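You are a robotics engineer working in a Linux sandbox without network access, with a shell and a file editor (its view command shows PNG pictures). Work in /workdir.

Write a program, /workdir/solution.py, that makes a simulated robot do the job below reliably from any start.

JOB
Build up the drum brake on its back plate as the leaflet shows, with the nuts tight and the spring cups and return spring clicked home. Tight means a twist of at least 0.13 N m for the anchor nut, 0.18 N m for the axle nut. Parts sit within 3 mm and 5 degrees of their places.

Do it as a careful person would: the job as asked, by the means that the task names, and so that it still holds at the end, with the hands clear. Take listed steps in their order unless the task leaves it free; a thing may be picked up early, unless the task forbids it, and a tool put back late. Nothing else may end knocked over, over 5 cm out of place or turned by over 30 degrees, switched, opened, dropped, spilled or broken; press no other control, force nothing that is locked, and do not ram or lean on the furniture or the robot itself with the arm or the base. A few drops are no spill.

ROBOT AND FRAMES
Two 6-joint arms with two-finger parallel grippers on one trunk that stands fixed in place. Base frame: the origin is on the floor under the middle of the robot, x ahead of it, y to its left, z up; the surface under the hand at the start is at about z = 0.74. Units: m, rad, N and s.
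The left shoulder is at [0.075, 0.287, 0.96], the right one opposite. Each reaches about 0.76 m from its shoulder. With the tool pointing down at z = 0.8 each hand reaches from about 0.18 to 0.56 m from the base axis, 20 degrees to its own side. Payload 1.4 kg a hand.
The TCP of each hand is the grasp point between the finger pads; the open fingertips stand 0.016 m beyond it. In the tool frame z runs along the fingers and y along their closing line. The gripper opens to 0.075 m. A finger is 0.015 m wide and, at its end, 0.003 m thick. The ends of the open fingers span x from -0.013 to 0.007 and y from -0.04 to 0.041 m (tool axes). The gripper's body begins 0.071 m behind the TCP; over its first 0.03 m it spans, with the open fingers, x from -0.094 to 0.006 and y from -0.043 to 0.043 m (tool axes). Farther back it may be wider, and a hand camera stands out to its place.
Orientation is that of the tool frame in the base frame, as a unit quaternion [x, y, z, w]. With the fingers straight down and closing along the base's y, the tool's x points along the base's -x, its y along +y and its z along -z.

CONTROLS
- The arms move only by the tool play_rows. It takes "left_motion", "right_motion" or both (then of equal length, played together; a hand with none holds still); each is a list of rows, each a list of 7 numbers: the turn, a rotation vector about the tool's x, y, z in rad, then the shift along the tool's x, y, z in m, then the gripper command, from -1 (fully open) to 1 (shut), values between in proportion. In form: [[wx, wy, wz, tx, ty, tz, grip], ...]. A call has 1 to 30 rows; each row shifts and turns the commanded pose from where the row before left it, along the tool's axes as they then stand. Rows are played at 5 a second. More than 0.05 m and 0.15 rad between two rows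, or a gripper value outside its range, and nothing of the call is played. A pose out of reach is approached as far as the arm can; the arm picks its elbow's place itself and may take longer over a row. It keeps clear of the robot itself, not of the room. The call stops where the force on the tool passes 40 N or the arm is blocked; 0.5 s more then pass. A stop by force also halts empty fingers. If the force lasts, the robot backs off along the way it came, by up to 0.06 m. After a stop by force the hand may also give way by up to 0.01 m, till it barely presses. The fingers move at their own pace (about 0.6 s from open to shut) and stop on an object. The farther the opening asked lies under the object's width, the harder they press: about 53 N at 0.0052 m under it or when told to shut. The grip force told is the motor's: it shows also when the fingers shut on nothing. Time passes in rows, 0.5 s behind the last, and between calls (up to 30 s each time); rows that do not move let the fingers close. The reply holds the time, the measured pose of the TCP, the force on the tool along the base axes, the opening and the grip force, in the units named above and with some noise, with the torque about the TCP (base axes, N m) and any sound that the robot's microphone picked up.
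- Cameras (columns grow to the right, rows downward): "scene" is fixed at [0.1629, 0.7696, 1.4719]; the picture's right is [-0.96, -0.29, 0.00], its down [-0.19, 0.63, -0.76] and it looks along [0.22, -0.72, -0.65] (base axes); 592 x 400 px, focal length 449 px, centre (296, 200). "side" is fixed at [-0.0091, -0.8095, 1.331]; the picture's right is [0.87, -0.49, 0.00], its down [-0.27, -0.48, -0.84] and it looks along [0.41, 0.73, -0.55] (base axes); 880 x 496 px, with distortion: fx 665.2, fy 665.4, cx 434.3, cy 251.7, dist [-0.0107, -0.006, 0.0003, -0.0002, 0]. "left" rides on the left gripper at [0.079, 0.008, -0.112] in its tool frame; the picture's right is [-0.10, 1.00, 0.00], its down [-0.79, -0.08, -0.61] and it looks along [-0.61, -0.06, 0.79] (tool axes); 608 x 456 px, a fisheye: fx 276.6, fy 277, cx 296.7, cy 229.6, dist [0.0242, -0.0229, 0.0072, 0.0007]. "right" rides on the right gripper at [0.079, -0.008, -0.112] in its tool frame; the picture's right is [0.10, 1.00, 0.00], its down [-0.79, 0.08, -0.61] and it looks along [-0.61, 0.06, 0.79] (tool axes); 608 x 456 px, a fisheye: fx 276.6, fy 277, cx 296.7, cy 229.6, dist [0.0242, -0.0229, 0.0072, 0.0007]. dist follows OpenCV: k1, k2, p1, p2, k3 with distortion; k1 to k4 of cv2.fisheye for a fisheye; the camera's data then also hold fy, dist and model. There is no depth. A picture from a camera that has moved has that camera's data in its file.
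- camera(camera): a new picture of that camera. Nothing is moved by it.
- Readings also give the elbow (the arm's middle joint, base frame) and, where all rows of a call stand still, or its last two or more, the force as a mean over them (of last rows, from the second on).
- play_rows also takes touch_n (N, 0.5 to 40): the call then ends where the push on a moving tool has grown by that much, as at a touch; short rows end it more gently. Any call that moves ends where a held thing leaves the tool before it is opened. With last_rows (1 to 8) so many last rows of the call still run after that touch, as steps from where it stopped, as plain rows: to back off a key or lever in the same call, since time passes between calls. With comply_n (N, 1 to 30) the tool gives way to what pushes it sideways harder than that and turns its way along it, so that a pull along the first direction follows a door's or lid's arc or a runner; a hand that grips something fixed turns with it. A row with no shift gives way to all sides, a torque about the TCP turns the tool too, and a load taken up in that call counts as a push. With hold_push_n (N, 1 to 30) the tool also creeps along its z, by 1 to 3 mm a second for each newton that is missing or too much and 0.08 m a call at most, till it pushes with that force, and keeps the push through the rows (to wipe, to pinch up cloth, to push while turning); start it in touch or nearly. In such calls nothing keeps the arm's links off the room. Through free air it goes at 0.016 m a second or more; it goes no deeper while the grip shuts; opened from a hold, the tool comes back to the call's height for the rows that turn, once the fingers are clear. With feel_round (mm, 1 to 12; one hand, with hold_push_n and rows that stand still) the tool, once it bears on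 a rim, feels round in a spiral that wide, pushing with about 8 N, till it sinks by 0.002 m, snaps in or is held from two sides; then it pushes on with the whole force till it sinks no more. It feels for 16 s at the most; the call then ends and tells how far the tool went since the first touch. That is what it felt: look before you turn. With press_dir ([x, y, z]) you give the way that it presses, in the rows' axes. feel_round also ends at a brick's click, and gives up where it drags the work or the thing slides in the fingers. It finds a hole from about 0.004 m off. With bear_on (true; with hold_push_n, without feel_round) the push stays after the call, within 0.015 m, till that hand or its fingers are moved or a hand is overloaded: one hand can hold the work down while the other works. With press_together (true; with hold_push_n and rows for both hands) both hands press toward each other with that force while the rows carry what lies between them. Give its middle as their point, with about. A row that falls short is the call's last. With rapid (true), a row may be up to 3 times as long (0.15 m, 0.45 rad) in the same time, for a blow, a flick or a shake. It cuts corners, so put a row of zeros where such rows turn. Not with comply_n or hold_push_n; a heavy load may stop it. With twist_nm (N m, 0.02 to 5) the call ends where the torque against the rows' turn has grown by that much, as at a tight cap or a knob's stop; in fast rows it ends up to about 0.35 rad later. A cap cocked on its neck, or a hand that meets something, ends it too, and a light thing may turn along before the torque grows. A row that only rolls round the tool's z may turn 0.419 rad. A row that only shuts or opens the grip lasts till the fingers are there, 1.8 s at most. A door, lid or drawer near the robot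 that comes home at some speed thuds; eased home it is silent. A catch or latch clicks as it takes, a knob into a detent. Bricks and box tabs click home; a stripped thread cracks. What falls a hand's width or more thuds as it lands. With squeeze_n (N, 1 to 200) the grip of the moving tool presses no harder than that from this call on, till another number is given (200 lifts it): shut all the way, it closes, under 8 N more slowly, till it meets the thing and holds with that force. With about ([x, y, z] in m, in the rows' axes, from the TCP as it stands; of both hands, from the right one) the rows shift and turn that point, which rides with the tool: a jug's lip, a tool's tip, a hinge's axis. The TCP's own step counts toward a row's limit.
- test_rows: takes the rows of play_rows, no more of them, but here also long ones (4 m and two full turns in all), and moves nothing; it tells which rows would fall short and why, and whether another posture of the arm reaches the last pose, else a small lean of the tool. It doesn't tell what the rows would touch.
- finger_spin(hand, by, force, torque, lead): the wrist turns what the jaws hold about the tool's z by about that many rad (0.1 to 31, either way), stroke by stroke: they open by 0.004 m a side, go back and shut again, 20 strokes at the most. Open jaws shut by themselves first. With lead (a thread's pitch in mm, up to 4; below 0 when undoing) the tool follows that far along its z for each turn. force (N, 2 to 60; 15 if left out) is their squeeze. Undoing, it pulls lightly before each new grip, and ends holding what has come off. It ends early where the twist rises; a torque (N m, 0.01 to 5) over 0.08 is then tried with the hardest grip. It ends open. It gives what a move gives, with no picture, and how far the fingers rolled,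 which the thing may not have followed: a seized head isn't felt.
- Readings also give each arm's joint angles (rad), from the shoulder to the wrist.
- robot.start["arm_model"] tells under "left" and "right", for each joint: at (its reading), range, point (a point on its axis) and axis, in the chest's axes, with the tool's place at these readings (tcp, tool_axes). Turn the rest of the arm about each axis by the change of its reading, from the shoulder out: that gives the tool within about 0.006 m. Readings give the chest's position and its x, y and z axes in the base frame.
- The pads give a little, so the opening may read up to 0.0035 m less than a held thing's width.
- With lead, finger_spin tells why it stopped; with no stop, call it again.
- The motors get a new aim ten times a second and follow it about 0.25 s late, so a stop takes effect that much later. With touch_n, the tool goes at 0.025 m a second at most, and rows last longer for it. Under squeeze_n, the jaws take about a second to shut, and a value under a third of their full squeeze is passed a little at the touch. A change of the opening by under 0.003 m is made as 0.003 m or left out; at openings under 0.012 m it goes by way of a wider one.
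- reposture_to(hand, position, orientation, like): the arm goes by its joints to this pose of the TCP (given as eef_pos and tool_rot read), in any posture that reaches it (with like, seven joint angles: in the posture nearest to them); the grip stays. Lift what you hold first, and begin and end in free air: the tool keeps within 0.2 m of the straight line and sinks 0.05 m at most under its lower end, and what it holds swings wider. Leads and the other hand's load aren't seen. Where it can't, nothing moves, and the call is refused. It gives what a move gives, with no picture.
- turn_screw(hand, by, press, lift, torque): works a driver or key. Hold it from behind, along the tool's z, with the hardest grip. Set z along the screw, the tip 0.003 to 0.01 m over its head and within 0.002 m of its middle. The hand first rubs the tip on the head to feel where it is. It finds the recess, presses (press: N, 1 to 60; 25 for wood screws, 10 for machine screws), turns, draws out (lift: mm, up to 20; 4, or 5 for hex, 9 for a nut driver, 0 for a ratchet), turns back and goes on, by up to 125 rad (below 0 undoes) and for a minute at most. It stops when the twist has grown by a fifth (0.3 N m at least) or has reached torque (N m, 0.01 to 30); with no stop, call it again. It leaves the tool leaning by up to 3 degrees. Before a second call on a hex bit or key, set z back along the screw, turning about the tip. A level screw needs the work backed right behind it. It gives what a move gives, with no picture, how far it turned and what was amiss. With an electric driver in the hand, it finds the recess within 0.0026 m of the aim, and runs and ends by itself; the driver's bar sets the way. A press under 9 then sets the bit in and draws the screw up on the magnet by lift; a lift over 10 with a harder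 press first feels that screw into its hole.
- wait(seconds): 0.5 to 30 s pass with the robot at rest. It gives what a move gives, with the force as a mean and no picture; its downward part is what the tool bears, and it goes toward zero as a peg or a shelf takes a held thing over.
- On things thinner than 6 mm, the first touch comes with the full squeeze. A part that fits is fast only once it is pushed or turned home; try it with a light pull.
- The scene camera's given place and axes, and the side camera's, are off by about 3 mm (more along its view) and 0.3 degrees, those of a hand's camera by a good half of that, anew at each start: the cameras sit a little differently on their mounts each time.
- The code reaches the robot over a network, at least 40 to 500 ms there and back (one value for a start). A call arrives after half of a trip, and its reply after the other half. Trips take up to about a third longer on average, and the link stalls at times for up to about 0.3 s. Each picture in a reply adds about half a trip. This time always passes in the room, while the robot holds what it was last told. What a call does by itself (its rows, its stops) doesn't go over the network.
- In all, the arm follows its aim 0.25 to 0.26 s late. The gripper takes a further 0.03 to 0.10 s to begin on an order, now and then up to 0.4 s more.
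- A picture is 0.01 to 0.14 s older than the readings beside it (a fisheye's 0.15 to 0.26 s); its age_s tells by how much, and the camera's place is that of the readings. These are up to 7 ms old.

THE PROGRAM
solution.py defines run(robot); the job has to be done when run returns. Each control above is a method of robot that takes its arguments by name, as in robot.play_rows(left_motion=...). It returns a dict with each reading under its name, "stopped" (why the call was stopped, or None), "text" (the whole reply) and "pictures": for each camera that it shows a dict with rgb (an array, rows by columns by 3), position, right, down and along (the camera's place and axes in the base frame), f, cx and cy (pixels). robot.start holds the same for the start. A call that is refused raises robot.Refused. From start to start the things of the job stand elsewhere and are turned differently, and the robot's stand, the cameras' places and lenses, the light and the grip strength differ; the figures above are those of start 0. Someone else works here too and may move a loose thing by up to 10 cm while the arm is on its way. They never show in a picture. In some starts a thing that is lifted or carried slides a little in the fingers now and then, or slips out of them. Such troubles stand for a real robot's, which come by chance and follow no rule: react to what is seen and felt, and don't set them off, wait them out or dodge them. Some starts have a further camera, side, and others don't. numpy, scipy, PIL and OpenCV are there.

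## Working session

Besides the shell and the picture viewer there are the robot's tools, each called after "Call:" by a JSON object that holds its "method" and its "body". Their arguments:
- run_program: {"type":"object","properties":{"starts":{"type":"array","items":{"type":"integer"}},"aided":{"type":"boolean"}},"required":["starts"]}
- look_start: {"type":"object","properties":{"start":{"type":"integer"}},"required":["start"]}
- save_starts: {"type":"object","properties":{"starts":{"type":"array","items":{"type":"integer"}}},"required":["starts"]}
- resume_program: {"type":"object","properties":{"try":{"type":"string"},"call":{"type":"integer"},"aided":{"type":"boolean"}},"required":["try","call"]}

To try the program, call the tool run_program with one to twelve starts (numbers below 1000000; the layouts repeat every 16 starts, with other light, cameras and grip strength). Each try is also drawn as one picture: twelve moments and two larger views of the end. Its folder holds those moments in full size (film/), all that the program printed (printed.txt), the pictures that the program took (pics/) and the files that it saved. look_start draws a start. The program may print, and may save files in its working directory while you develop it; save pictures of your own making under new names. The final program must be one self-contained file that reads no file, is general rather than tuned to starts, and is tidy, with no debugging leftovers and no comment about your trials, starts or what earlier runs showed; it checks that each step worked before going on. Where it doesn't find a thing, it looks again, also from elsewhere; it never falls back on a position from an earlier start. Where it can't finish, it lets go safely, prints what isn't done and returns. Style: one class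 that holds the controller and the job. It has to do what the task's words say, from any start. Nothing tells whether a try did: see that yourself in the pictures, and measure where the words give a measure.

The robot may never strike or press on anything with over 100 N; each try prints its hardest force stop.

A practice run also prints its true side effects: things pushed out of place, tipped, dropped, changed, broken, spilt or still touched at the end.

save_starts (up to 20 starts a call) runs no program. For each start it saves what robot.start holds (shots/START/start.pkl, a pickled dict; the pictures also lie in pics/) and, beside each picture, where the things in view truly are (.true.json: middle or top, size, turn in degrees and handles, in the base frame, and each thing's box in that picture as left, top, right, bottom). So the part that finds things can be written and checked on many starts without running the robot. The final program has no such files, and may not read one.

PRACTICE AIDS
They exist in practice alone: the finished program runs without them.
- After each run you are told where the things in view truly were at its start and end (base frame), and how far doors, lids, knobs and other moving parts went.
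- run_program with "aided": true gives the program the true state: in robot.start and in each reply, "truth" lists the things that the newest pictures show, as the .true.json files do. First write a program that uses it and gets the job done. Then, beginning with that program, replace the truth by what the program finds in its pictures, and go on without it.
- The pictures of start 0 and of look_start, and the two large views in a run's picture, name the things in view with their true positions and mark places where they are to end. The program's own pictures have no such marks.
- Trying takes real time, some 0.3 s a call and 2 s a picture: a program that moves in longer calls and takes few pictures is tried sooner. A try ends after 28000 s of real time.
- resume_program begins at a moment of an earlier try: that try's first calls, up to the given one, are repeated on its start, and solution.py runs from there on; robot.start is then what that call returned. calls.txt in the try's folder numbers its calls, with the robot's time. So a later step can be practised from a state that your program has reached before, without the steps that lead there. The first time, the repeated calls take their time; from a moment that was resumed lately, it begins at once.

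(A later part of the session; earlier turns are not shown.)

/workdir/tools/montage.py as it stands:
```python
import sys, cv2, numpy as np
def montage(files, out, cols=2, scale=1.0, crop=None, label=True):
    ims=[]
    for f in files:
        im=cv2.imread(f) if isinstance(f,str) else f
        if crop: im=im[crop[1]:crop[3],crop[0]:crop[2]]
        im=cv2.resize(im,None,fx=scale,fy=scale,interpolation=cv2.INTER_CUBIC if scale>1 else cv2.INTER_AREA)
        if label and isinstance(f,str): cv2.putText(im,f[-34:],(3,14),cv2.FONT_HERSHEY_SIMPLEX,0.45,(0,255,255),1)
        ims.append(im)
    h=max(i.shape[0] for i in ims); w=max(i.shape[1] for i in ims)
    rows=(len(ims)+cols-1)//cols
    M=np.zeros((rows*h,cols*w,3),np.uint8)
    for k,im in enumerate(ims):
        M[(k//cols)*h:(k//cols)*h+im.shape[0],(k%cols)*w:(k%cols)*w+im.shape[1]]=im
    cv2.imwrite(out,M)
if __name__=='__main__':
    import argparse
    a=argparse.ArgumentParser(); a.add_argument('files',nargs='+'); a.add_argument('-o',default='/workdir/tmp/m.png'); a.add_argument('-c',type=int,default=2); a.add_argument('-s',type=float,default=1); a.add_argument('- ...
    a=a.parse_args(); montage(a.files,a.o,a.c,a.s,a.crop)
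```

```bash
cd /workdir; cat src/80_handle.py src/90_job.py exp/ins2.py tools/harness.py tools/build.py tools/dev.py tools/ed.py
```

```text
    # ------------------------------------------------------------------ handling

    def line(self, hand, pose, step=4 * MM):
        """Rows of true joint angles along a straight way from where the tool is to a pose."""
        start = self.tool_pose(hand)
        turn = self.twist(self.inverse(start) @ pose)[3:]
        count = int(max(np.linalg.norm((pose - start)[:3, 3]) / step, np.linalg.norm(turn) / 0.06)) + 1
        shares = np.linspace(0, 1, count + 1)[1:, None]
        return self.solve(hand, self.frames(start[:3, 3] + shares * (pose - start)[:3, 3],
                                            start[:3, :3] @ Rotation.from_rotvec(shares * turn).as_matrix()))

    def rise(self, hand, height):
        """Lifts the hand straight up, at first slowly."""
        way = self.raised(hand, self.tool_pose(hand), height)
        rows = self.spaced(hand, way, 0.08)
        return self.play((hand, self.led(hand, np.vstack([rows[:4], rows[4::3], rows[-1:], rows[-1:]]))))

    def shut(self, hand, width, squeeze=200):
        """Closes the fingers gently on something of that width; tells whether they hold it."""
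        self.set_opening(hand, min(hand.opening, width + 4 * MM))
        self.set_opening(hand, 0, squeeze_n=squeeze)
        self.note("shut", hand.name, width / MM, hand.width / MM, self.reply[hand.name + "_finger_force"])  #dev
        return -4.5 * MM < hand.width - width < 3 * MM

    def take(self, part, pick):
        """Looks at a part once more from just above, grips it and lifts it; tells whether the hand has it."""
        hand, others = pick.hand, self.obstacles(part)
        self.park(self.other(hand))
        self.tag = "take " + part.kind  #dev
        hand.opening = pick.opening
        self.travel(hand, self.frame(UP * 0.026) @ pick.pose)
        view, before = self.look(hand), part.pose.copy()
        self.snap(part, view, 0.006)
        self.refine(part, [view], 4 * MM, 1 * MM, 0.005, 0.05 if KINDS[part.kind].order or part.pose[2, 2] < 0.9 else 0, (2, 1.2, 0.8), others)
        self.note("resight", part.kind, part.score, (part.pose - before)[:3, 3] / MM)  #dev
        if part.score < 0.15:
            part.pose, part.seen = before, False
            return False
        pose = part.pose @ self.inverse(pick.grip)
        self.settle(hand, pose, 2 * MM, self.led(hand, self.line(hand, pose)))
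        held = self.shut(hand, pick.width)
        part.seen = False
        if held:
            self.loose = [other for other in self.loose if other is not part]
            hand.held, hand.hold, hand.grip = part, hand.width, pick.grip.copy()
            hand.grip[[0, 2], 3] = (self.inverse(self.tool_pose(hand)) @ part.pose)[[0, 2], 3]
            hand.grasp = hand.grip
        else:
            self.set_opening(hand, pick.opening)
        self.rise(hand, 0.04)
        return held

    def sight_held(self, hand, view):
        """Fits the held part's place in the fingers to a view."""
        tool = view.pose @ self.inverse(hand.mount)
        body, pivot = self.body(hand.held.kind, tool @ hand.grasp), tool @ self.frame(PAD)
        spread = np.array([2 * MM, 0.5 * MM, 2 * MM, 0.7 * DEG, 1.5 * DEG, 0.7 * DEG])
        found = self.fit([body], [view], pivot, spread, (4, 3, 2, 1.2, 0.8), self.obstacles()[:1])
        self.note("held", hand.held.kind, found.score, found.amount, np.r_[found.state[:3] / MM, found.state[3:] / DEG])  #dev
        if found.score > 0.15:
            hand.grip = self.inverse(tool) @ found.move @ body.pose
        return found.score

    def locate(self, hand):
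        """Takes a picture and makes the arm's model agree with the plate in it."""
        view = self.look(hand)
        held = [self.body(hand.held.kind, self.tool_pose(hand) @ hand.grip)] if hand.held else []
        sighting = self.sight_plate(view, 6, held)
        if sighting:
            view.pose = self.plate.pose @ sighting.camera
            hand.local = hand.local + self.solve(hand, view.pose @ self.inverse(hand.mount)) - self.true_joints(hand)
        return view

    def seat_for(self, hand, place, near):
        """The pose of the held part at its place, turned about its axis as it is with the tool at a pose."""
        now, seats = near @ hand.grip, place.pose @ self.likenesses(place.kind)
        seat = seats[np.argmax((seats[:, :3, :3] * now[:3, :3]).sum((1, 2)))]
        if KINDS[place.kind].order in (0, 6):
            seat = seat @ self.frame(turn=(0, 0, self.twist(self.inverse(seat) @ now)[5]))
        return seat

    def offset(self, hand, place):
        """How far the held part's foot is from its seat, in the base frame."""
        tool = self.tool_pose(hand)
        return self.carry(tool @ hand.grip, place.foot) - self.carry(self.seat_for(hand, place, tool), place.foot)

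    def line_up(self, hand, place, seat):
        """Brings the held part just over its place, by sight."""
        self.travel(hand, self.frame(UP * (place.depth + 0.012)) @ seat @ self.inverse(hand.grip))
        for _ in range(2):
            self.sight_held(hand, self.locate(hand))
            self.note("offset", self.offset(hand, place) / MM - UP * place.depth / MM)  #dev
            pose = self.frame(UP * (place.depth + 4 * MM)) @ self.seat_for(hand, place, self.tool_pose(hand)) @ self.inverse(hand.grip)
            self.settle(hand, pose, 1.3 * MM)

    def press(self, hand, force, feel=None, rows=3):
        """Pushes straight down with a force, feeling round for a hole if asked."""
        options = {"feel_round": feel} if feel else {}
        grip = 1 - 2 * hand.opening / FULL_OPENING
        reply = self.robot.play_rows(**{hand.name + "_motion": [[0, 0, 0, 0, 0, 0, grip]] * rows}, hold_push_n=force,
                                     press_dir=(-self.forward(hand, hand.joints)[2, :3]).tolist(), **options)
        self.take_reply(reply, [hand])

    def let_go(self, hand, spare=5 * MM):
        self.set_opening(hand, max(hand.width, 0) + spare + 2 * MM)
        hand.held = None

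    # ------------------------------------------------------------------ the job

    def place(self, kind, spot, depth, drop, on=None, yaw=0):
        """Where a part belongs (mm, on the plate or another part), how deep it goes on, and how far it may be dropped."""
        base = next((part for part in self.mounted if part.kind == on), self.plate)
        return Record(kind=kind, pose=base.pose @ self.frame(np.multiply(spot, MM), (0, 0, yaw * DEG)), depth=depth * MM,
                      drop=drop * MM, foot=np.array([0, 88 * np.sign(self.shapes[kind].centre[1]), 15]) * MM * ("shoe" in kind))

    def places(self):
        """The places of the parts, in the leaflet's order."""
        shoes = dict(zip(SIDES, ("left shoe", "right shoe")))
        yield from (self.place("anchor bush", (ANCHOR_PIN[0], side * ANCHOR_PIN[1], 0), 36, 10) for side in SIDES)
        yield self.place("cam bush", (*CAM_HOLE, -17), 17, 10)
        yield from (self.place(shoes[side], (0, 0, 0), 25, 0) for side in SIDES)
        yield self.place("camshaft", (*CAM_HOLE, -20.4), 24.4, 16, yaw=90)
        yield from (self.place("roller", (ROLLER_PIN[0], side * ROLLER_PIN[1], 19), 12.5, 8, shoes[side]) for side in SIDES)
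        yield self.place("link", (ANCHOR_PIN[0], 0, 19), 17, 10)
        yield from (self.place("anchor nut", (ANCHOR_PIN[0], side * ANCHOR_PIN[1], 24), 12, 2) for side in SIDES)
        yield from (self.place("steady spring", (STEADY_PIN[0], side * STEADY_PIN[1], 19), 21, 10) for side in SIDES)
        yield from (self.place("cup", (STEADY_PIN[0], side * STEADY_PIN[1], 30), 10, 0) for side in SIDES)
        yield self.place("return spring", (SPRING_POST[0], 0, 20.05 - RING_RISE), 9.5, 0)
        yield self.place("hub", (0, 0, 26), 70, 4)
        yield self.place("washer", (0, 0, 78), 18, 8)
        yield self.place("axle nut", (0, 0, 82.2), 13.8, 2)
def experiment(s):
    s.tag='survey'; V=s.get_bearings(); s.find_boards(V,s.edge_maps(V)); s.take_stock(V); V=None; s.checkpoint()
    x=s.plate.pose[0,3]; y=s.plate.pose[1,3]; target=(5 if y<0 else 20) if x<.48 else 35 if x<.57 else 45
    p=next(s.places()); rng=np.random.default_rng(target)
    for attempt in range(3):
        part=s.fetch(p.kind,p); picks=[k for k in s.picks(part) if abs(np.arcsin(k.pose[2,0])/DEG+target)<3 or abs(np.arcsin(k.pose[2,0])/DEG-target)<3]
        pick=s.direct_pick(part,picks,p); h=pick.hand
        if s.take(part,pick): break
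    s.sight_held(h,s.look(h)); _,seat,drop=s.best_mount(h,h.grip,pick.width,p,s.obstacles())
    s.tag='lineup'; s.line_up(h,p,seat); s.checkpoint(place=p)
    seat=s.seat_for(h,p,s.tool_pose(h)); foot=s.carry(h.grip,p.foot); c=s.carry(seat,p.foot); centre=np.zeros(3); L=[]
    head=(seat@s.inverse(h.grip))[:3,0]*[-1,-1,0]; head/=np.linalg.norm(head); side=np.cross(UP,head)
    def pose(shift,turn=(0,0,0)): return s.frame(c+UP*p.depth+centre+shift,turn)@s.frame(-c)@seat@s.inverse(h.grip)
    def q(shift,turn=(0,0,0),F=(0,0,0)):
        j=s.aim_for(h,s.solve(h,pose(shift,turn))); return j+s.strain_for(h,j,foot,np.array(F,float))
    def off(): return s.carry(s.tool_pose(h),foot)-c-UP*p.depth-centre
    def down(e,turn=(0,0,0)):
        s.settle(h,pose(e+UP*5*MM,turn),3*MM); o=off()-e
        return [q(e+UP*z*MM,turn) for z in (4,3,2,1,0,-1,-2,-2)],o
    def dith(rows,a=1.3): return s.shaken(np.array(rows),a,a)
    found=False
    for trial in range(32):
        v=trial%4; e=np.r_[rng.normal(0,1.2*MM,2),0]*found; log=[]; t0=s.reply['time_s']
        for call in range(3):
            if v==0:
                pre,o=down(e) if call==0 else ([],0); n=28-len(pre); k=np.arange(n); a=k*.55+call*2; r=(k/n*(3+call) if call!=1 else (1-k/n)*4)*MM
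                s.play((h,dith(pre+[q(e+[r[i]*np.cos(a[i]),r[i]*np.sin(a[i]),-MM],F=(0,0,-3)) for i in k])))
            if v==1:
                if call==0: pre,o=down(e); s.play((h,dith(pre)))
                rows=[]; lead=np.sign(q(e-UP*MM)-q(e))*PLAY*[0,1,1,0,0,0]
                for i in range(7):
                    a=(i+call*7)*(np.pi+.45); f=2.2+.12*(i+call*7)
                    rows+=[q(e-UP*MM,F=(w*f*np.cos(a),w*f*np.sin(a),-3))+lead for w in (.6,.85,1,1)]
                s.play((h,rows+[q(e-UP*MM,F=(0,0,-3))+lead]))
            if v==2:
                u=(head,side,-head,-side)[(trial//4+call)%4]; turn=np.cross(u,UP)*10*DEG
                if s.slack(s.solve(h,pose(e,turn)))<.05: u=-u; turn=-turn
                if call: s.play((h,s.led(h,s.line(h,s.frame(UP*.006)@s.tool_pose(h)))))
                e0=e-u*3.5*MM; pre,o=down(e0,turn); s.play((h,dith(pre+[q(e0-UP*2*MM,turn,(0,0,-3))]*4))); log.append(off()/MM)
                s.play((h,dith([q(e0*(1-w)+e*w-UP*3*MM,turn,u*3*w-UP*4) for w in np.minimum(np.linspace(0,1.3,14),1)],1.1))); log.append(off()/MM)
                s.play((h,dith([q(e-UP*(3+3*w)*MM,turn*(1-w),u*(3-3*w**3)-UP*4) for w in np.minimum(np.linspace(0,1.3,14),1)],1.1)))
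            if v==3:
                pre,o=down(e) if call==0 else ([],0); n=28-len(pre); k=np.arange(n); a=k*2*np.pi/14+call*2; r=np.minimum(np.minimum(k+1,n-1-k)/3,1)*5*DEG
                s.play((h,dith(pre+[q(e-UP*MM,(r[i]*np.cos(a[i]),r[i]*np.sin(a[i]),0),(0,0,-4)) for i in k],1.1)))
            log.append(off()/MM)
            if off()[2]<-3.5*MM+centre[2]*0: break
        t=s.reply['time_s']-t0; o=off(); s.play((h,dith([q(o*[1,1,0]-UP*z*MM,F=(0,0,-2)) for z in (6,8,10,12,12,12,12,12)]))); o=off(); ok=o[2]<-7*MM and np.linalg.norm(o[:2])<6*MM
        s.note('T',v,'OK' if ok else 'no',call,'%.0fs'%t,e[:2]/MM,'|',*log,'|',o/MM)
        if ok and not found:
            s.play((h,s.shaken(np.array([q(o)]*14),1.5,.7))); centre=off()*[1,1,0]; found=True; s.note('centre',centre/MM); s.tag='in'; s.sight_held(h,s.locate(h)); s.note('seen',s.offset(h,p)/MM); centre=s.offset(h,p)*[1,1,0]; s.note('seen-fk',off()/MM)
            seat=s.seat_for(h,p,s.tool_pose(h)); foot=s.carry(h.grip,p.foot)
        o=off(); s.play((h,dith([q(o*[1,1,0]+UP*z) for z in np.linspace(o[2],9*MM,10)])))
        if trial%8==7: s.tag='check'; s.sight_held(h,s.look(h)); foot=s.carry(h.grip,p.foot)


# ---------------------------------------------------------------- development harness
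import pickle, time, os, sys, traceback
cv2.setNumThreads(1)
def fmt(a):
    if isinstance(a,(float,np.floating)): return '%.3g'%a if abs(a)<100 else '%.0f'%a
    if isinstance(a,np.ndarray): return '['+' '.join('%.4g'%round(x,4) if np.abs(a).max()<1 and a.size!=6 else '%.2f'%x for x in a.ravel())+']'
    return str(a)
class Proxy:
    def __init__(s,r,job,first=0): s.r=r; s.n=first; s.job=job; s.start=r.start; s.Refused=r.Refused; s.truth=r.start.get('truth'); s.txt=open('replies.txt','w')
    def __getattr__(s,k):
        def f(**kw):
            out=getattr(s.r,k)(**kw); s.n+=1; s.truth=out.get('truth') or s.truth
            if k!='camera':
                s.txt.write('#%d %s %s\n%s\n'%(s.n,k,{a:(len(b) if isinstance(b,list) and len(b)!=3 else b) for a,b in kw.items()},'\n'.join(l for l in out['text'].split('\n') if not l.startswith(('left_','right_','chest','truth'))))); s.txt.flush()
            return out
        return f
class Dev(BrakeBuilder):
    def __init__(s,robot):
        s.logf=open('log.txt','w'); s.t0=time.time(); s.kept=[]; BrakeBuilder.__init__(s,Proxy(robot,s))
    def note(s,*a): s.logf.write('%d %.0f %.0f '%(s.robot.n,s.reply['time_s'],time.time()-s.t0)+' '.join(map(fmt,a))+'\n'); s.logf.flush()
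    def keep(s,v):
        v.n=s.robot.n; h=v.hand
        s.kept.append(dict(n=v.n,hand=h.name,joints=v.joints,lag=v.lag,width=v.width,pose=v.pose.copy(),tag=getattr(s,'tag',None),held=h.held and h.held.kind,grip=h.grip,grasp=h.grasp,local=h.local,truth=s.robot.truth,mounted=[(b.kind,b.pose.copy()) for b in s.mounted],loose=[(b.kind,b.pose.copy(),b.seen) for b in s.loose]))
    def dump(s):
        pickle.dump(dict(kept=s.kept,boards=[(b.kind,b.pose) for b in s.boards],plate=s.plate.pose,hands={h.name:(h.model,h.mount) for h in s.hands},sightings=[{**vars(x),'hand':x.hand.name} for x in s.sightings]),open('state.pkl','wb'))
    def checkpoint(s,**extra):
        for p in s.loose+s.mounted+[h.held for h in s.hands if h.held]: p.__dict__.pop('views',None)
        class P(pickle.Pickler):
            def persistent_id(_,o): return next((k for k,v in s.shapes.items() if v is o),None) if isinstance(o,Record) else None
        P(open('ck%d.pkl'%s.robot.n,'wb')).dump(({k:v for k,v in vars(s).items() if k not in('robot','shapes','logf','t0','kept','reply','odd')},extra)); s.note('CHECKPOINT',s.robot.n,getattr(s,'tag',''))
    def restore(s,run,n):
        class U(pickle.Unpickler):
            def persistent_load(_,k): return s.shapes[k]
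        d,extra=U(open('/workdir/runs/%s/ck%d.pkl'%(run,n),'rb')).load(); vars(s).update(d); s.robot.n=n; s.take_reply(s.robot.start); return extra
    def things(s):
        t=s.robot.truth; return t['things'] if isinstance(t,dict) else t
def run(robot):
    job=Dev(robot)
    try: experiment(job)
    except Exception: job.note(traceback.format_exc()); print(traceback.format_exc()[-150:])
    job.note('end',job.reply['time_s'],time.process_time()); job.dump()
import sys,re; sys.path.insert(0,'/workdir/tools')
from dev import source
s=source()
if len(sys.argv)>1: s+=open('/workdir/tools/harness.py').read()+open(sys.argv[1]).read()
else: s=''.join(l for l in s.splitlines(True) if not l.rstrip().endswith('#dev'))
compile(s,'solution.py','exec'); open('/workdir/solution.py','w').write(s); print(len(s.splitlines()),'lines')
import sys,glob,os,pickle,json
sys.path.insert(0,'/workdir/tools')
import numpy as np, cv2
from montage import montage
np.set_printoptions(precision=3,suppress=True,linewidth=200)
def source():
    fs=sorted(glob.glob('/workdir/src/[0-9]*.py')); return ''.join(open(f).read() for f in fs)
def load():
    open('/workdir/tmp/sol_mod.py','w').write(source()); sys.path.insert(0,'/workdir/tmp')
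    import importlib, sol_mod; return importlib.reload(sol_mod)
def pic(path):
    c=json.load(open(path.replace('.png','.json'))); c['rgb']=cv2.imread(path)[:,:,::-1].copy(); return c
def overlay(J,view,bodies,others=(),s=3,crop=None,gamma=0.8,size=None):
    e=J.visible_edges(view,bodies,others)
    if crop is None:
        if len(e.pixels)==0: crop=(0,0,608,300)
        elif size: c=((e.pixels.min(0)+e.pixels.max(0))/2).astype(int); crop=(max(0,c[0]-size//2),max(0,c[1]-size//2),max(0,c[0]-size//2)+size,max(0,c[1]-size//2)+size)
        else: a=np.maximum(e.pixels.min(0)-10,0).astype(int); b=(e.pixels.max(0)+10).astype(int); crop=(*a,*b)
    im=view.rgb[crop[1]:crop[3],crop[0]:crop[2],::-1]; im=(255*(im/255.)**gamma).astype(np.uint8)
    im=cv2.resize(im,None,fx=s,fy=s,interpolation=cv2.INTER_CUBIC)
    if len(e.pixels):
        sup=J.edge_support(view,e)[0]
        for p,k in zip(e.pixels,sup):
            q=((p-crop[:2]+0.5)*s-0.5); cv2.circle(im,tuple(np.round(q*16).astype(int)),12,(0,255,0) if k>0.4 else (0,0,255),-1,cv2.LINE_AA,4)
    return im
def sub(f,a,b):
    f='/workdir/'+f; s=open(f).read(); assert s.count(a)>=1,(f,a); open(f,'w').write(s.replace(a,b))
def method(f,name,text):
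    # replace a whole method (with decorator) by text
    import re
    f='/workdir/'+f; s=open(f).read(); m=re.search(r'(    @staticmethod\n)?    def %s\(.*?\n(?=\n    (?:def |@|# ---)|\n*\Z)'%name,s,re.S); assert m,name
    t=text.strip('\n'); open(f,'w').write(s[:m.start()]+t+'\n'+s[m.end():] if t else s[:m.start()]+s[m.end()+1:])
```

```bash
cd /workdir; cat tools/runs.py tools/fake.py tmp/t35.py; ls runs/015_start10 runs/015_start10/pics | head -30; cat tmp/leaf.py | head -30; ls pics start0 start0/pics
```

```text
import sys; sys.path.insert(0,'/workdir/tools')
from dev import *
M=load(); R=M.Record; MM=1e-3; DEG=np.pi/180
class Stub:
    def __init__(s): s.start=pickle.load(open('/workdir/shots/0/start.pkl','rb'))
class Job(M.BrakeBuilder):
    def note(s,*a):
        if s.verbose: print(*[np.round(x,3) if isinstance(x,(float,np.ndarray,np.floating)) else x for x in a])
    def keep(s,v): pass
    verbose=False
_sh=None
def loadrun(run,repose=True,only=None,tail=False):
    global _sh
    if _sh is not None: Job.make_shapes=lambda s:_sh
    J=Job(Stub()); _sh=J.shapes; st=pickle.load(open(run+'/state.pkl','rb')); J.plate.pose=st['plate']; J.plate_guess=st['plate'][:3,3].copy(); H={h.name:h for h in J.hands}
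    for n,h in H.items(): h.model,h.mount=st['hands'][n]
    J.sightings=[R(**{**x,'hand':H[x['hand']]}) for x in st['sightings']]
    V=[]; T={}; J.boards=[J.body(*b) for b in st.get('boards',[])]
    F=sorted([f for f in glob.glob(run+'/pics/*.png') if f.endswith(('left.png','right.png')) and not os.path.basename(f).startswith('000')],key=lambda f:int(os.path.basename(f).split('_')[0]))
    for k,f in zip(st['kept'],F[len(F)-len(st['kept']):] if tail else F):
        assert k['hand'] in f; f=[f]
        if only and not only(k): continue
        v=J.make_view(pic(f[0])); v.__dict__.update(k); v.hand=H[k['hand']]; v.lit=v.free.copy(); J.mask_gripper(v); v.f=f[0]
        if repose: J.repose(v)
        V.append(v); t=k['truth']
        for t in (t['things'] if isinstance(t,dict) else t or []): T[t['name'],tuple(t['centre'])]=t
    return J,V,list(T.values())
def zoom(J,v,c,half,px=300,gamma=0.8):
    # perspective crop looking at point c, up = world z
    d=c-v.pose[:3,3]; d/=np.linalg.norm(d); r=np.cross(d,[0,0,1]); r/=np.linalg.norm(r); u=np.cross(d,r); a=np.linspace(-half,half,px); A,B=np.meshgrid(a,a)
    im=J.sample(v.rgb,J.project(v,c+A[...,None]*r+B[...,None]*u),cv2.INTER_CUBIC)[:,:,::-1]
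    return (255*(im/255.)**gamma).astype(np.uint8)
def ortho(J,v,pose,x0,x1,y0,y1,z=0,ppm=4,grid=10,gamma=0.8):
    # top view in the frame 'pose' (mm); x up, y left
    xs=np.arange(x1,x0,-1/ppm); ys=np.arange(y1,y0,-1/ppm); Y,X=np.meshgrid(ys,xs)
    im=J.sample(v.rgb,J.project(v,J.carry(pose,np.stack([X,Y,0*X+z],-1)*MM)),cv2.INTER_CUBIC)[:,:,::-1]
    im=(255*(im/255.)**gamma).astype(np.uint8).copy()
    if grid:
        for x in range(int(np.ceil(x0/grid))*grid,int(x1)+1,grid):
            for y in range(int(np.ceil(y0/grid))*grid,int(y1)+1,grid):
                cv2.circle(im,(int(round((y1-y)*ppm)),int(round((x1-x)*ppm))),2 if x%50==0 and y%50==0 else 1,(0,255,255),-1)
            if x%(2*grid)==0: cv2.putText(im,str(x),(0,int((x1-x)*ppm)+4),0,.4,(0,0,255),1)
        for y in range(int(np.ceil(y0/grid))*grid,int(y1)+1,grid):
            if y%(2*grid)==0: cv2.putText(im,str(y),(int((y1-y)*ppm)-10,10),0,.4,(0,0,255),1)
    return im
def withfound(s,only=lambda k:k['tag']=='survey'):
    J,V,T=loadrun('runs/009_start%d'%s,only=only); f=pickle.load(open('tmp/found%d.pkl'%s,'rb'))
    J.boards=[J.body(*b) for b in f['boards']]; J.loose=[J.body(*b[:2]) for b in f['B'][:5]]
    for h,m in zip(J.hands,f['models']): h.model=m
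    for v in V: J.repose(v)
    for v,p in zip([v for v in V if v.tag=='survey'],f['poses']): v.pose=p
    return J,V,T
# kinematic stand-in robot that checks row limits; pictures come from a saved start
import sys; sys.path.insert(0,'/workdir/tools')
from dev import *; import base
class Fake:
    class Refused(Exception): pass
    def __init__(s,n):
        s.start=pickle.load(open('/workdir/shots/%d/start.pkl'%n,'rb')); s.t=0; s.n=n
        s.P={h:[np.array(s.start[h+'_eef_pos']),base.Rot.from_quat(s.start[h+'_tool_rot']).as_matrix(),.075] for h in('left','right')}
    def play_rows(s,**kw):
        for h in s.P:
            rows=kw.get(h+'_motion',[]); assert len(rows)<=30
            for r in rows:
                r=np.array(r); assert np.linalg.norm(r[:3])<.15 and np.linalg.norm(r[3:6])<.05,r
                p,R,_=s.P[h]; s.P[h]=[p+R@r[3:6],R@base.Rot.from_rotvec(r[:3]).as_matrix(),(1-r[6])/2*.075]; assert base.ik(h,*s.P[h][:2]) is not None,s.P[h]
        s.t+=max(len(kw.get(h+'_motion',[])) for h in s.P)*.2+.8
        out=dict(stopped=None,text='',time_s=s.t)
        for h,(p,R,w) in s.P.items(): out.update({h+'_eef_pos':p,h+'_tool_rot':base.Rot.from_matrix(R).as_quat(),h+'_grip_width':w,h+'_contact_force':[0,0,0],h+'_wrist_torque':[0,0,0],h+'_finger_force':0})
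        return out
    def camera(s,camera): return dict(pictures=s.start['pictures'],truth=json.load(open('/workdir/shots/%d/pics/000_%s.true.json'%(s.n,camera))))
if __name__=='__main__':
    g={}; exec(open('/workdir/solution.py').read(),g); os.makedirs('/workdir/tmp/fake',exist_ok=True); os.chdir('/workdir/tmp/fake')
    g['Dev'].sight_plate=lambda *a,**k:None; g['Dev'].calibrate_arms=lambda *a:None
    g['run'](Fake(int(sys.argv[1])))
# offline test of inspections
import sys; sys.path.insert(0,'/workdir/tools')
from runs import *
import time
NAME={'anchor bush':'anchor bush','left trailer brakeshoe':'left shoe','right trailer brakeshoe':'right shoe','cam roller':'roller','blue steady spring':'steady spring','flanged cam bush':'cam bush','brake camshaft':'camshaft','anchor link':'link','alloy hub':'hub','black axle washer':'washer','spring cup':'cup','anchor nut':'anchor nut'}
def pairs(run):
    J,V,T=loadrun(run,repose=False,only=lambda k:(k['tag'] or '').startswith('inspect')); G=[]
    for v in V:
        if G and len(G[-1])==1 and G[-1][0].tag==v.tag and v.n-G[-1][0].n<=3: G[-1].append(v)
        else: G.append([v])
    return J,G
def truths(vs):
    T={}
    for v in vs:
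        t=v.truth
        for x in (t['things'] if isinstance(t,dict) else t or []): T[x['name'],tuple(np.round(x['centre'],2))]=x
    return list(T.values())
if __name__=='__main__':
    ims=[]
    for run in sys.argv[1:]:
        J,G=pairs('runs/'+run)
        for vs in G:
            v=vs[0]; J.mounted=[J.body(*b) for b in v.mounted]; J.loose=[J.body(*b[:2]) for b in v.loose]
            aim=lambda b:sum(np.linalg.norm(J.project(w,J.middle(b))-[300,235]) for w in vs)
            part=min([b for b in J.loose if b.kind==v.tag[8:]],key=aim); t0=time.time()
            found=J.examine(part,vs); T=truths(vs); out=''
            for f in found[:1]:
                t=min(T,key=lambda t:np.linalg.norm(t['centre']-J.middle(f)),default=None); d=(J.middle(f)-t['centre'])/MM if t else np.full(3,99)
                out='%-13s %.2f tilt %3.0f '%(f.kind,f.score,np.arccos(np.clip(f.pose[2,2],-1,1))/DEG)+('%s %s t%s dz %.1f'%('ok ' if NAME[t['name']]==f.kind else 'BAD',NAME[t['name']],t.get('tilt'),d[2]) if np.linalg.norm(d)<25 else '-')+' '+str(getattr(f,'rivals',''))
            print(run[4:],v.n,'%-13s ->'%part.kind,out,'%.1fs'%(time.time()-t0))
            b=found[0] if found else part
            if os.environ.get('SHOW') and (os.environ['SHOW']=='all' or str(v.n) in os.environ['SHOW'].split()):
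                for w in vs:
                    im=overlay(J,w,[b],s=2,gamma=.7) if b.kind in M.LARGE else overlay(J,w,[b],s=3,size=66,gamma=.7); im=cv2.resize(im,(200,200)); cv2.putText(im,str(v.n),(2,12),0,.45,(255,0,0),1); ims.append(im)
    if ims:
        ims+=[ims[0]*0]*(-len(ims)%6); cv2.imwrite('tmp/m.png',np.vstack([np.hstack(ims[i:i+6]) for i in range(0,len(ims),6)]))
runs/015_start10:
calls.txt
ck56.pkl
ck76.pkl
film
film.png
log.txt
pics
printed.txt
replies.txt
solution.py
state.pkl

runs/015_start10/pics:
000_left.json
000_left.png
000_right.json
000_right.png
000_scene.json
000_scene.png
000_side.json
000_side.png
002_scene.json
002_scene.png
005_left.json
005_left.png
006_right.json
006_right.png
008_left.json
008_left.png
import sys; sys.path.insert(0,'/workdir/tools')
from geo import *
import glob
n=np.array([0.866,-0.06,-0.5]); up=np.array([0.5,-0.034,0.866]); lat=np.cross(up,n)
c0=np.array([0.69,0.006,0.885])
def rect(f,w=0.22,h=0.13,res=0.00025):
    c=loadcam(f); d=ray(c,(300,95)); P=c['position']+d*((c0-c['position'])@n/(d@n))
    a,b=np.meshgrid(np.arange(-w/2,w/2,res),np.arange(-h/2,h/2,res))
    uv=project(c,P-a[...,None]*lat-b[...,None]*up).astype(np.float32)
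    im=cv2.remap(c['rgb'],uv[...,0],uv[...,1],cv2.INTER_LANCZOS4)[:,:,::-1]
    return cv2.addWeighted(im,1.6,cv2.GaussianBlur(im,(0,0),2.5),-0.6,0)
from montage import montage
d='/workdir/runs/004_start0/pics/'
montage([rect(d+f+'.png') for f in ('004_left','006_left','008_left','013_left','018_left','020_left')],'/workdir/tmp/m.png',2)
R=sorted(glob.glob(d+'*_right.png'))[1:9]; print(R)
montage([rect(f) for f in [R[i] for i in (0,1,2,3,4,5)]],'/workdir/tmp/m2.png',2)
pics:

start0:
pics

start0/pics:
000_left.json
000_left.png
000_right.json
000_right.png
000_scene.json
000_scene.png
000_side.json
000_side.png
```

View /workdir/start0/pics/000_side.png

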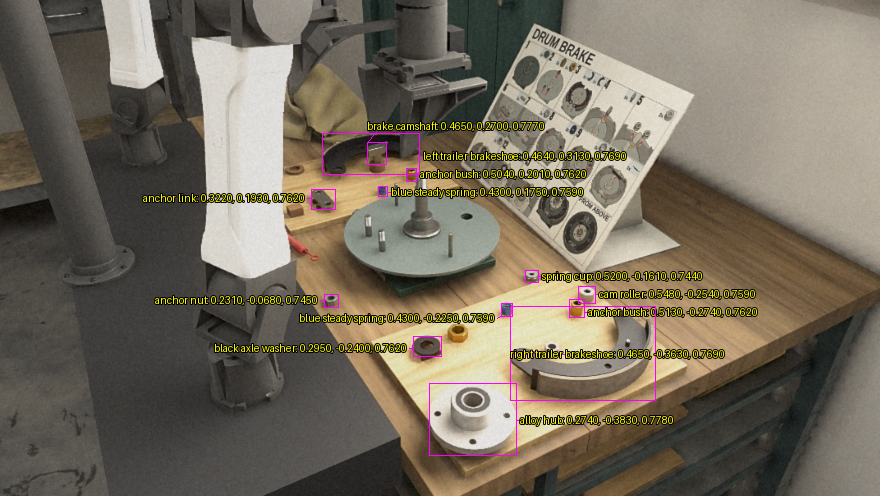

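```bash
cd /workdir; python tmp/leaf.py >/dev/null; cat runs/015_start10/log.txt | grep -v -E "settle|sight|route" | head -90 | cut -c1-190; sed -n 1,12p runs/015_start10/replies.txt | cut -c1-400
```

```text
2 2 7 plate 92.5 [0.5568 -0.074 0.7926]
29 30 45 mount left [-0.6758 0.2829 0.1561] 0.62
29 30 45 mount right [0.7072 0.1628 0.9708] 0.501
29 30 46 calibrated 1 0.00561 [0.5532 -0.0743 0.7924 -0.0214] [0.00 0.00 0.00 0.00 0.00 0.00] [-0.32 0.06 -0.58 1.33 -0.75 -0.99]
29 30 47 calibrated 2 0.00736 [0.5551 -0.0766 0.7925 -0.0292] [0.40 -0.75 0.36 -1.22 0.42 -0.72] [-0.60 0.26 -0.93 1.48 -0.66 -0.85]
29 30 47 calibrated 3 0.84 [0.5586 -0.0759 0.7923 -0.0072] [0.53 -0.66 0.27 -1.15 1.23 0.40] [-0.84 1.14 -2.29 1.85 -1.45 -2.17]
29 30 48 calibrated 4 1.44 [0.5575 -0.0772 0.7924 -0.007] [0.74 -0.79 0.44 -1.18 1.36 0.59] [-0.94 0.58 -1.49 1.49 -1.57 -2.14]
29 30 48 calibrated 5 3.46 [0.5564 -0.0785 0.7925 -0.0062] [0.96 -0.90 0.61 -1.21 1.51 0.80] [-1.03 0.24 -0.79 1.38 -1.66 -2.33]
29 30 48 calibrated 6 2.44 [0.5579 -0.081 0.7922 -0.0122] [1.06 -0.04 -0.72 -0.88 1.33 0.51] [-1.32 0.33 -0.87 1.37 -1.64 -2.29]
29 30 49 calibrated 7 2.17 [0.5586 -0.0814 0.792 -0.0143] [0.99 0.22 -1.03 -0.64 1.18 0.38] [-1.37 0.44 -1.00 1.39 -1.62 -2.23]
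29 30 49 calibrated 8 2.22 [0.558 -0.0802 0.7921 -0.012] [0.91 -0.23 -0.45 -0.82 1.18 0.46] [-1.23 0.43 -1.01 1.40 -1.62 -2.22]
29 30 49 calibrated 9 2.65 [0.5575 -0.0816 0.7922 -0.0133] [1.08 -0.15 -0.58 -0.76 1.20 0.53] [-1.39 0.28 -0.83 1.39 -1.73 -2.30]
29 30 49 calibrated 10 4.21 [0.556 -0.0816 0.7919 -0.0168] [1.08 -0.37 -0.19 -0.94 1.15 0.37] [-1.34 -0.09 -0.13 1.17 -1.62 -2.02]
29 30 50 calibrated 11 5.97 [0.5564 -0.0821 0.7917 -0.0184] [1.04 -0.02 -0.73 -0.69 0.96 0.27] [-1.40 -0.06 -0.13 1.15 -1.61 -1.99]
29 30 50 calibrated 12 6.48 [0.5555 -0.0831 0.7917 -0.0207] [1.16 -0.05 -0.70 -0.70 0.95 0.26] [-1.51 -0.37 0.30 1.01 -1.68 -1.92]
29 30 50 calibrated 13 6.98 [0.5547 -0.0818 0.7919 -0.0171] [1.08 -0.51 0.00 -0.94 0.99 0.40] [-1.36 -0.43 0.35 1.02 -1.70 -1.96]
29 30 50 calibrated 13 6.98 [0.5547 -0.0818 0.7919 -0.0171] [1.08 -0.51 0.00 -0.94 0.99 0.40] [-1.36 -0.43 0.35 1.02 -1.70 -1.96]
29 30 52 calibrated 13 6.25 [0.5544 -0.0819 0.7919 -0.0173] [1.09 -0.56 0.08 -0.97 0.99 0.40] [-1.36 -0.50 0.46 0.98 -1.69 -1.96]
56 123 117 calibrated 21 7.15 [0.5558 -0.0819 0.7926 -0.0173] [1.13 -0.26 -0.39 -0.74 1.17 0.35] [-1.33 -0.30 0.01 1.20 -1.52 -1.99]
56 123 122 board 0.26 [-13.86 279.16 -40.00 0.00 0.00 -6.66]
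56 123 125 board 0.274 [-3.31 -276.03 -40.00 -0.00 0.00 11.58]
56 123 131 calibrated 26 12.3 [0.5558 -0.0819 0.7926 -0.0173] [1.01 -0.30 -0.22 -0.89 1.06 0.33] [-1.23 -0.16 -0.24 1.37 -1.31 -1.88]
56 123 131 board 0.269 [-13.86 279.00 -40.00 -0.00 0.00 -8.61]
56 123 132 board 0.21 [-3.20 -276.36 -40.00 -0.00 0.00 7.91]
56 123 138 calibrated 26 11.6 [0.5558 -0.0819 0.7926 -0.0173] [1.01 -0.32 -0.16 -0.96 1.04 0.31] [-1.21 -0.14 -0.28 1.40 -1.26 -1.85]
56 123 138 board 0.265 [-13.84 278.86 -40.00 -0.00 0.00 -8.61]
56 123 139 board 0.211 [-3.12 -276.60 -40.00 -0.00 0.00 6.98]
56 123 154 large left shoe [0.611 -0.4169 0.7689] 0.303
56 123 155 large left shoe [0.6059 0.254 0.7705] 0.314
56 123 156 large left shoe [0.4293 -0.4097 0.7625] 0.083
56 123 157 large left shoe [0.4159 -0.3826 0.7646] 0.0788
56 123 158 large left shoe [0.4171 0.3873 0.7407] 0.0758
56 123 166 large right shoe [0.6079 -0.4168 0.7688] 0.374
56 123 167 large right shoe [0.6106 0.2551 0.767] 0.253
56 123 168 large right shoe [0.4281 -0.407 0.7639] 0.0788
56 123 169 large right shoe [0.4176 -0.3822 0.7646] 0.0811
56 123 170 large right shoe [0.413 0.3904 0.7438] 0.0716
56 123 171 large hub [0.4377 -0.4163 0.7807] 0.593
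56 123 171 large hub [0.4284 -0.2893 0.7757] 0.0705
56 123 172 large hub [0.399 0.1284 0.7723] 0.0532
56 123 173 large hub [0.4194 -0.4419 0.7754] 0.0451
56 123 174 large hub [0.5584 -0.43 0.7626] 0.0331
56 123 175 large spring [0.3675 0.0985 0.7486] 0 10.7 0.241
56 123 175 large spring [0.3727 0.1021 0.7496] 45 53 0.102
56 123 175 large spring [0.3595 0.0915 0.742] 90 93.7 0.115
56 123 175 large spring [0.3664 0.1096 0.7637] 135 138 0.0966
56 123 175 large spring [0.3669 0.0969 0.7551] 180 178 0.198
56 123 175 large spring [0.3671 0.0977 0.7498] 225 140 0.124
56 123 176 large spring [0.3676 0.0999 0.7485] 270 85.7 0.096
56 123 176 large spring [0.3658 0.1005 0.7646] 315 44.9 0.103
56 123 176 large spring [0.3674 0.0993 0.7484] 0 8.25 0.232
56 123 176 large spring [0.3723 0.0985 0.7517] 45 61 0.164
56 123 176 large spring [0.3586 0.1003 0.7444] 90 100 0.122
56 123 177 large spring [0.3583 0.1014 0.7451] 135 115 0.115
56 123 177 large spring [0.3682 0.099 0.7598] 180 172 0.17
56 123 177 large spring [0.3647 0.0988 0.754] 225 137 0.165
56 123 177 large spring [0.3723 0.1006 0.7509] 270 74.4 0.0987
56 123 177 large spring [0.3725 0.1004 0.7508] 315 52.7 0.0905
56 123 180 large link [0.4621 0.137 0.7631] 0.563
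56 123 181 large link [0.359 -0.3412 0.7391] 0.122
56 123 181 large link [0.3603 -0.295 0.7394] 0.113
56 123 182 large link [0.387 0.1163 0.7518] 0.149
56 123 182 large link [0.3676 0.1472 0.7511] 0.129
56 123 193 large camshaft [0.3712 -0.4644 0.7651] 0.108
56 123 194 large camshaft [0.3884 -0.4651 0.7588] 0.146
56 123 194 large camshaft [0.3724 -0.2884 0.7798] 0.0812
56 123 195 large camshaft [0.5348 -0.453 0.7666] 0.0547
56 123 195 large camshaft [0.3742 -0.3987 0.7839] 0.101
56 123 222 stock hub [0.4377 -0.4163 0.7807] 0.336 {'hub': 0.59}
56 123 222 stock link [0.4621 0.137 0.7631] 1.26 {'link': 0.56}
56 123 222 stock right shoe [0.6079 -0.4168 0.7688] 2.04 {'right shoe': 0.37}
56 123 222 stock left shoe [0.6059 0.254 0.7705] 6.27 {'left shoe': 0.31}
56 123 222 stock return spring [0.3675 0.0985 0.7486] 10.7 {'return spring': 0.24}
56 123 222 stock steady spring [0.5695 0.1166 0.7611] 0.631 {'steady spring': 0.44}
56 123 222 stock steady spring [0.5726 -0.2766 0.7625] 0.724 {'steady spring': 0.42}
56 123 222 stock cup [0.3814 -0.097 0.7466] 0.128 {'cup': 0.45, 'roller': 0.26, 'anchor nut': 0.27}
56 123 222 stock cup [0.4526 0.3777 0.744] 0.569 {'anchor nut': 0.23, 'cup': 0.34, 'roller': 0.22}
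56 123 222 stock anchor nut [0.5785 -0.3722 0.7573] 0.102 {'anchor nut': 0.5, 'cup': 0.38, 'roller': 0.33}
56 123 222 stock anchor bush [0.4073 -0.0336 0.7519] 0.575 {'axle nut': 0.1, 'anchor bush': 0.43, 'cam bush': 0.16}
56 123 222 stock roller [0.6327 0.3384 0.7492] 0.742 {'cup': 0.33, 'roller': 0.48, 'anchor nut': 0.23}
56 123 222 stock roller [0.514 -0.2743 0.7619] 0.75 {'anchor nut': 0.01, 'roller': 0.54, 'cup': 0.25}
56 123 222 stock anchor bush [0.6005 -0.335 0.7628] 0.96 {'axle nut': 0.1, 'anchor bush': 0.47, 'cam bush': 0.21}
56 123 222 stock anchor nut [0.3731 -0.0225 0.747] 0.418 {'camshaft': 0.08, 'cup': 0.4, 'roller': 0.23, 'anchor nut': 0.56}
56 123 222 stock cam bush [0.4421 0.2691 0.7629] 0.572 {'cam bush': 0.47, 'axle nut': 0.2, 'anchor bush': 0.32}
56 123 222 stock axle nut [0.642 -0.3263 0.7593] 0.805 {'cam bush': 0.37, 'axle nut': 0.44, 'anchor bush': 0.28}
56 123 222 stock washer [0.4378 -0.2909 0.7652] 1.3 {'camshaft': 0.07, 'washer': 0.44}
56 123 222 CHECKPOINT 56 survey
60 164 245 inspected anchor bush [0.4055 -0.0322 0.7556] 0 0.41 0.00552
68 187 261 shut left 17 16.3 58
70 190 264 held anchor bush 0.31 59.8 [0.14 0.03 1.80 -0.06 0.67 0.04]
#1 play_rows {'left_motion': 8, 'right_motion': 8}
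time_s: 2.4
left joints allow a turn about the tool's z of: [1.92, -2.269]
right joints allow a turn about the tool's z of: [2.269, -2.094]
#3 play_rows {'left_motion': 14, 'right_motion': 14}
time_s: 9.3
left joints allow a turn about the tool's z of: [1.745, -2.443]
right joints allow a turn about the tool's z of: [1.92, -2.094]
#6 play_rows {'left_motion': 8, 'right_motion': 8}
time_s: 11.8
left joints allow a turn about the tool's z of: [2.094, -2.094]
right joints allow a turn about the tool's z of: [2.094, -1.92]
```

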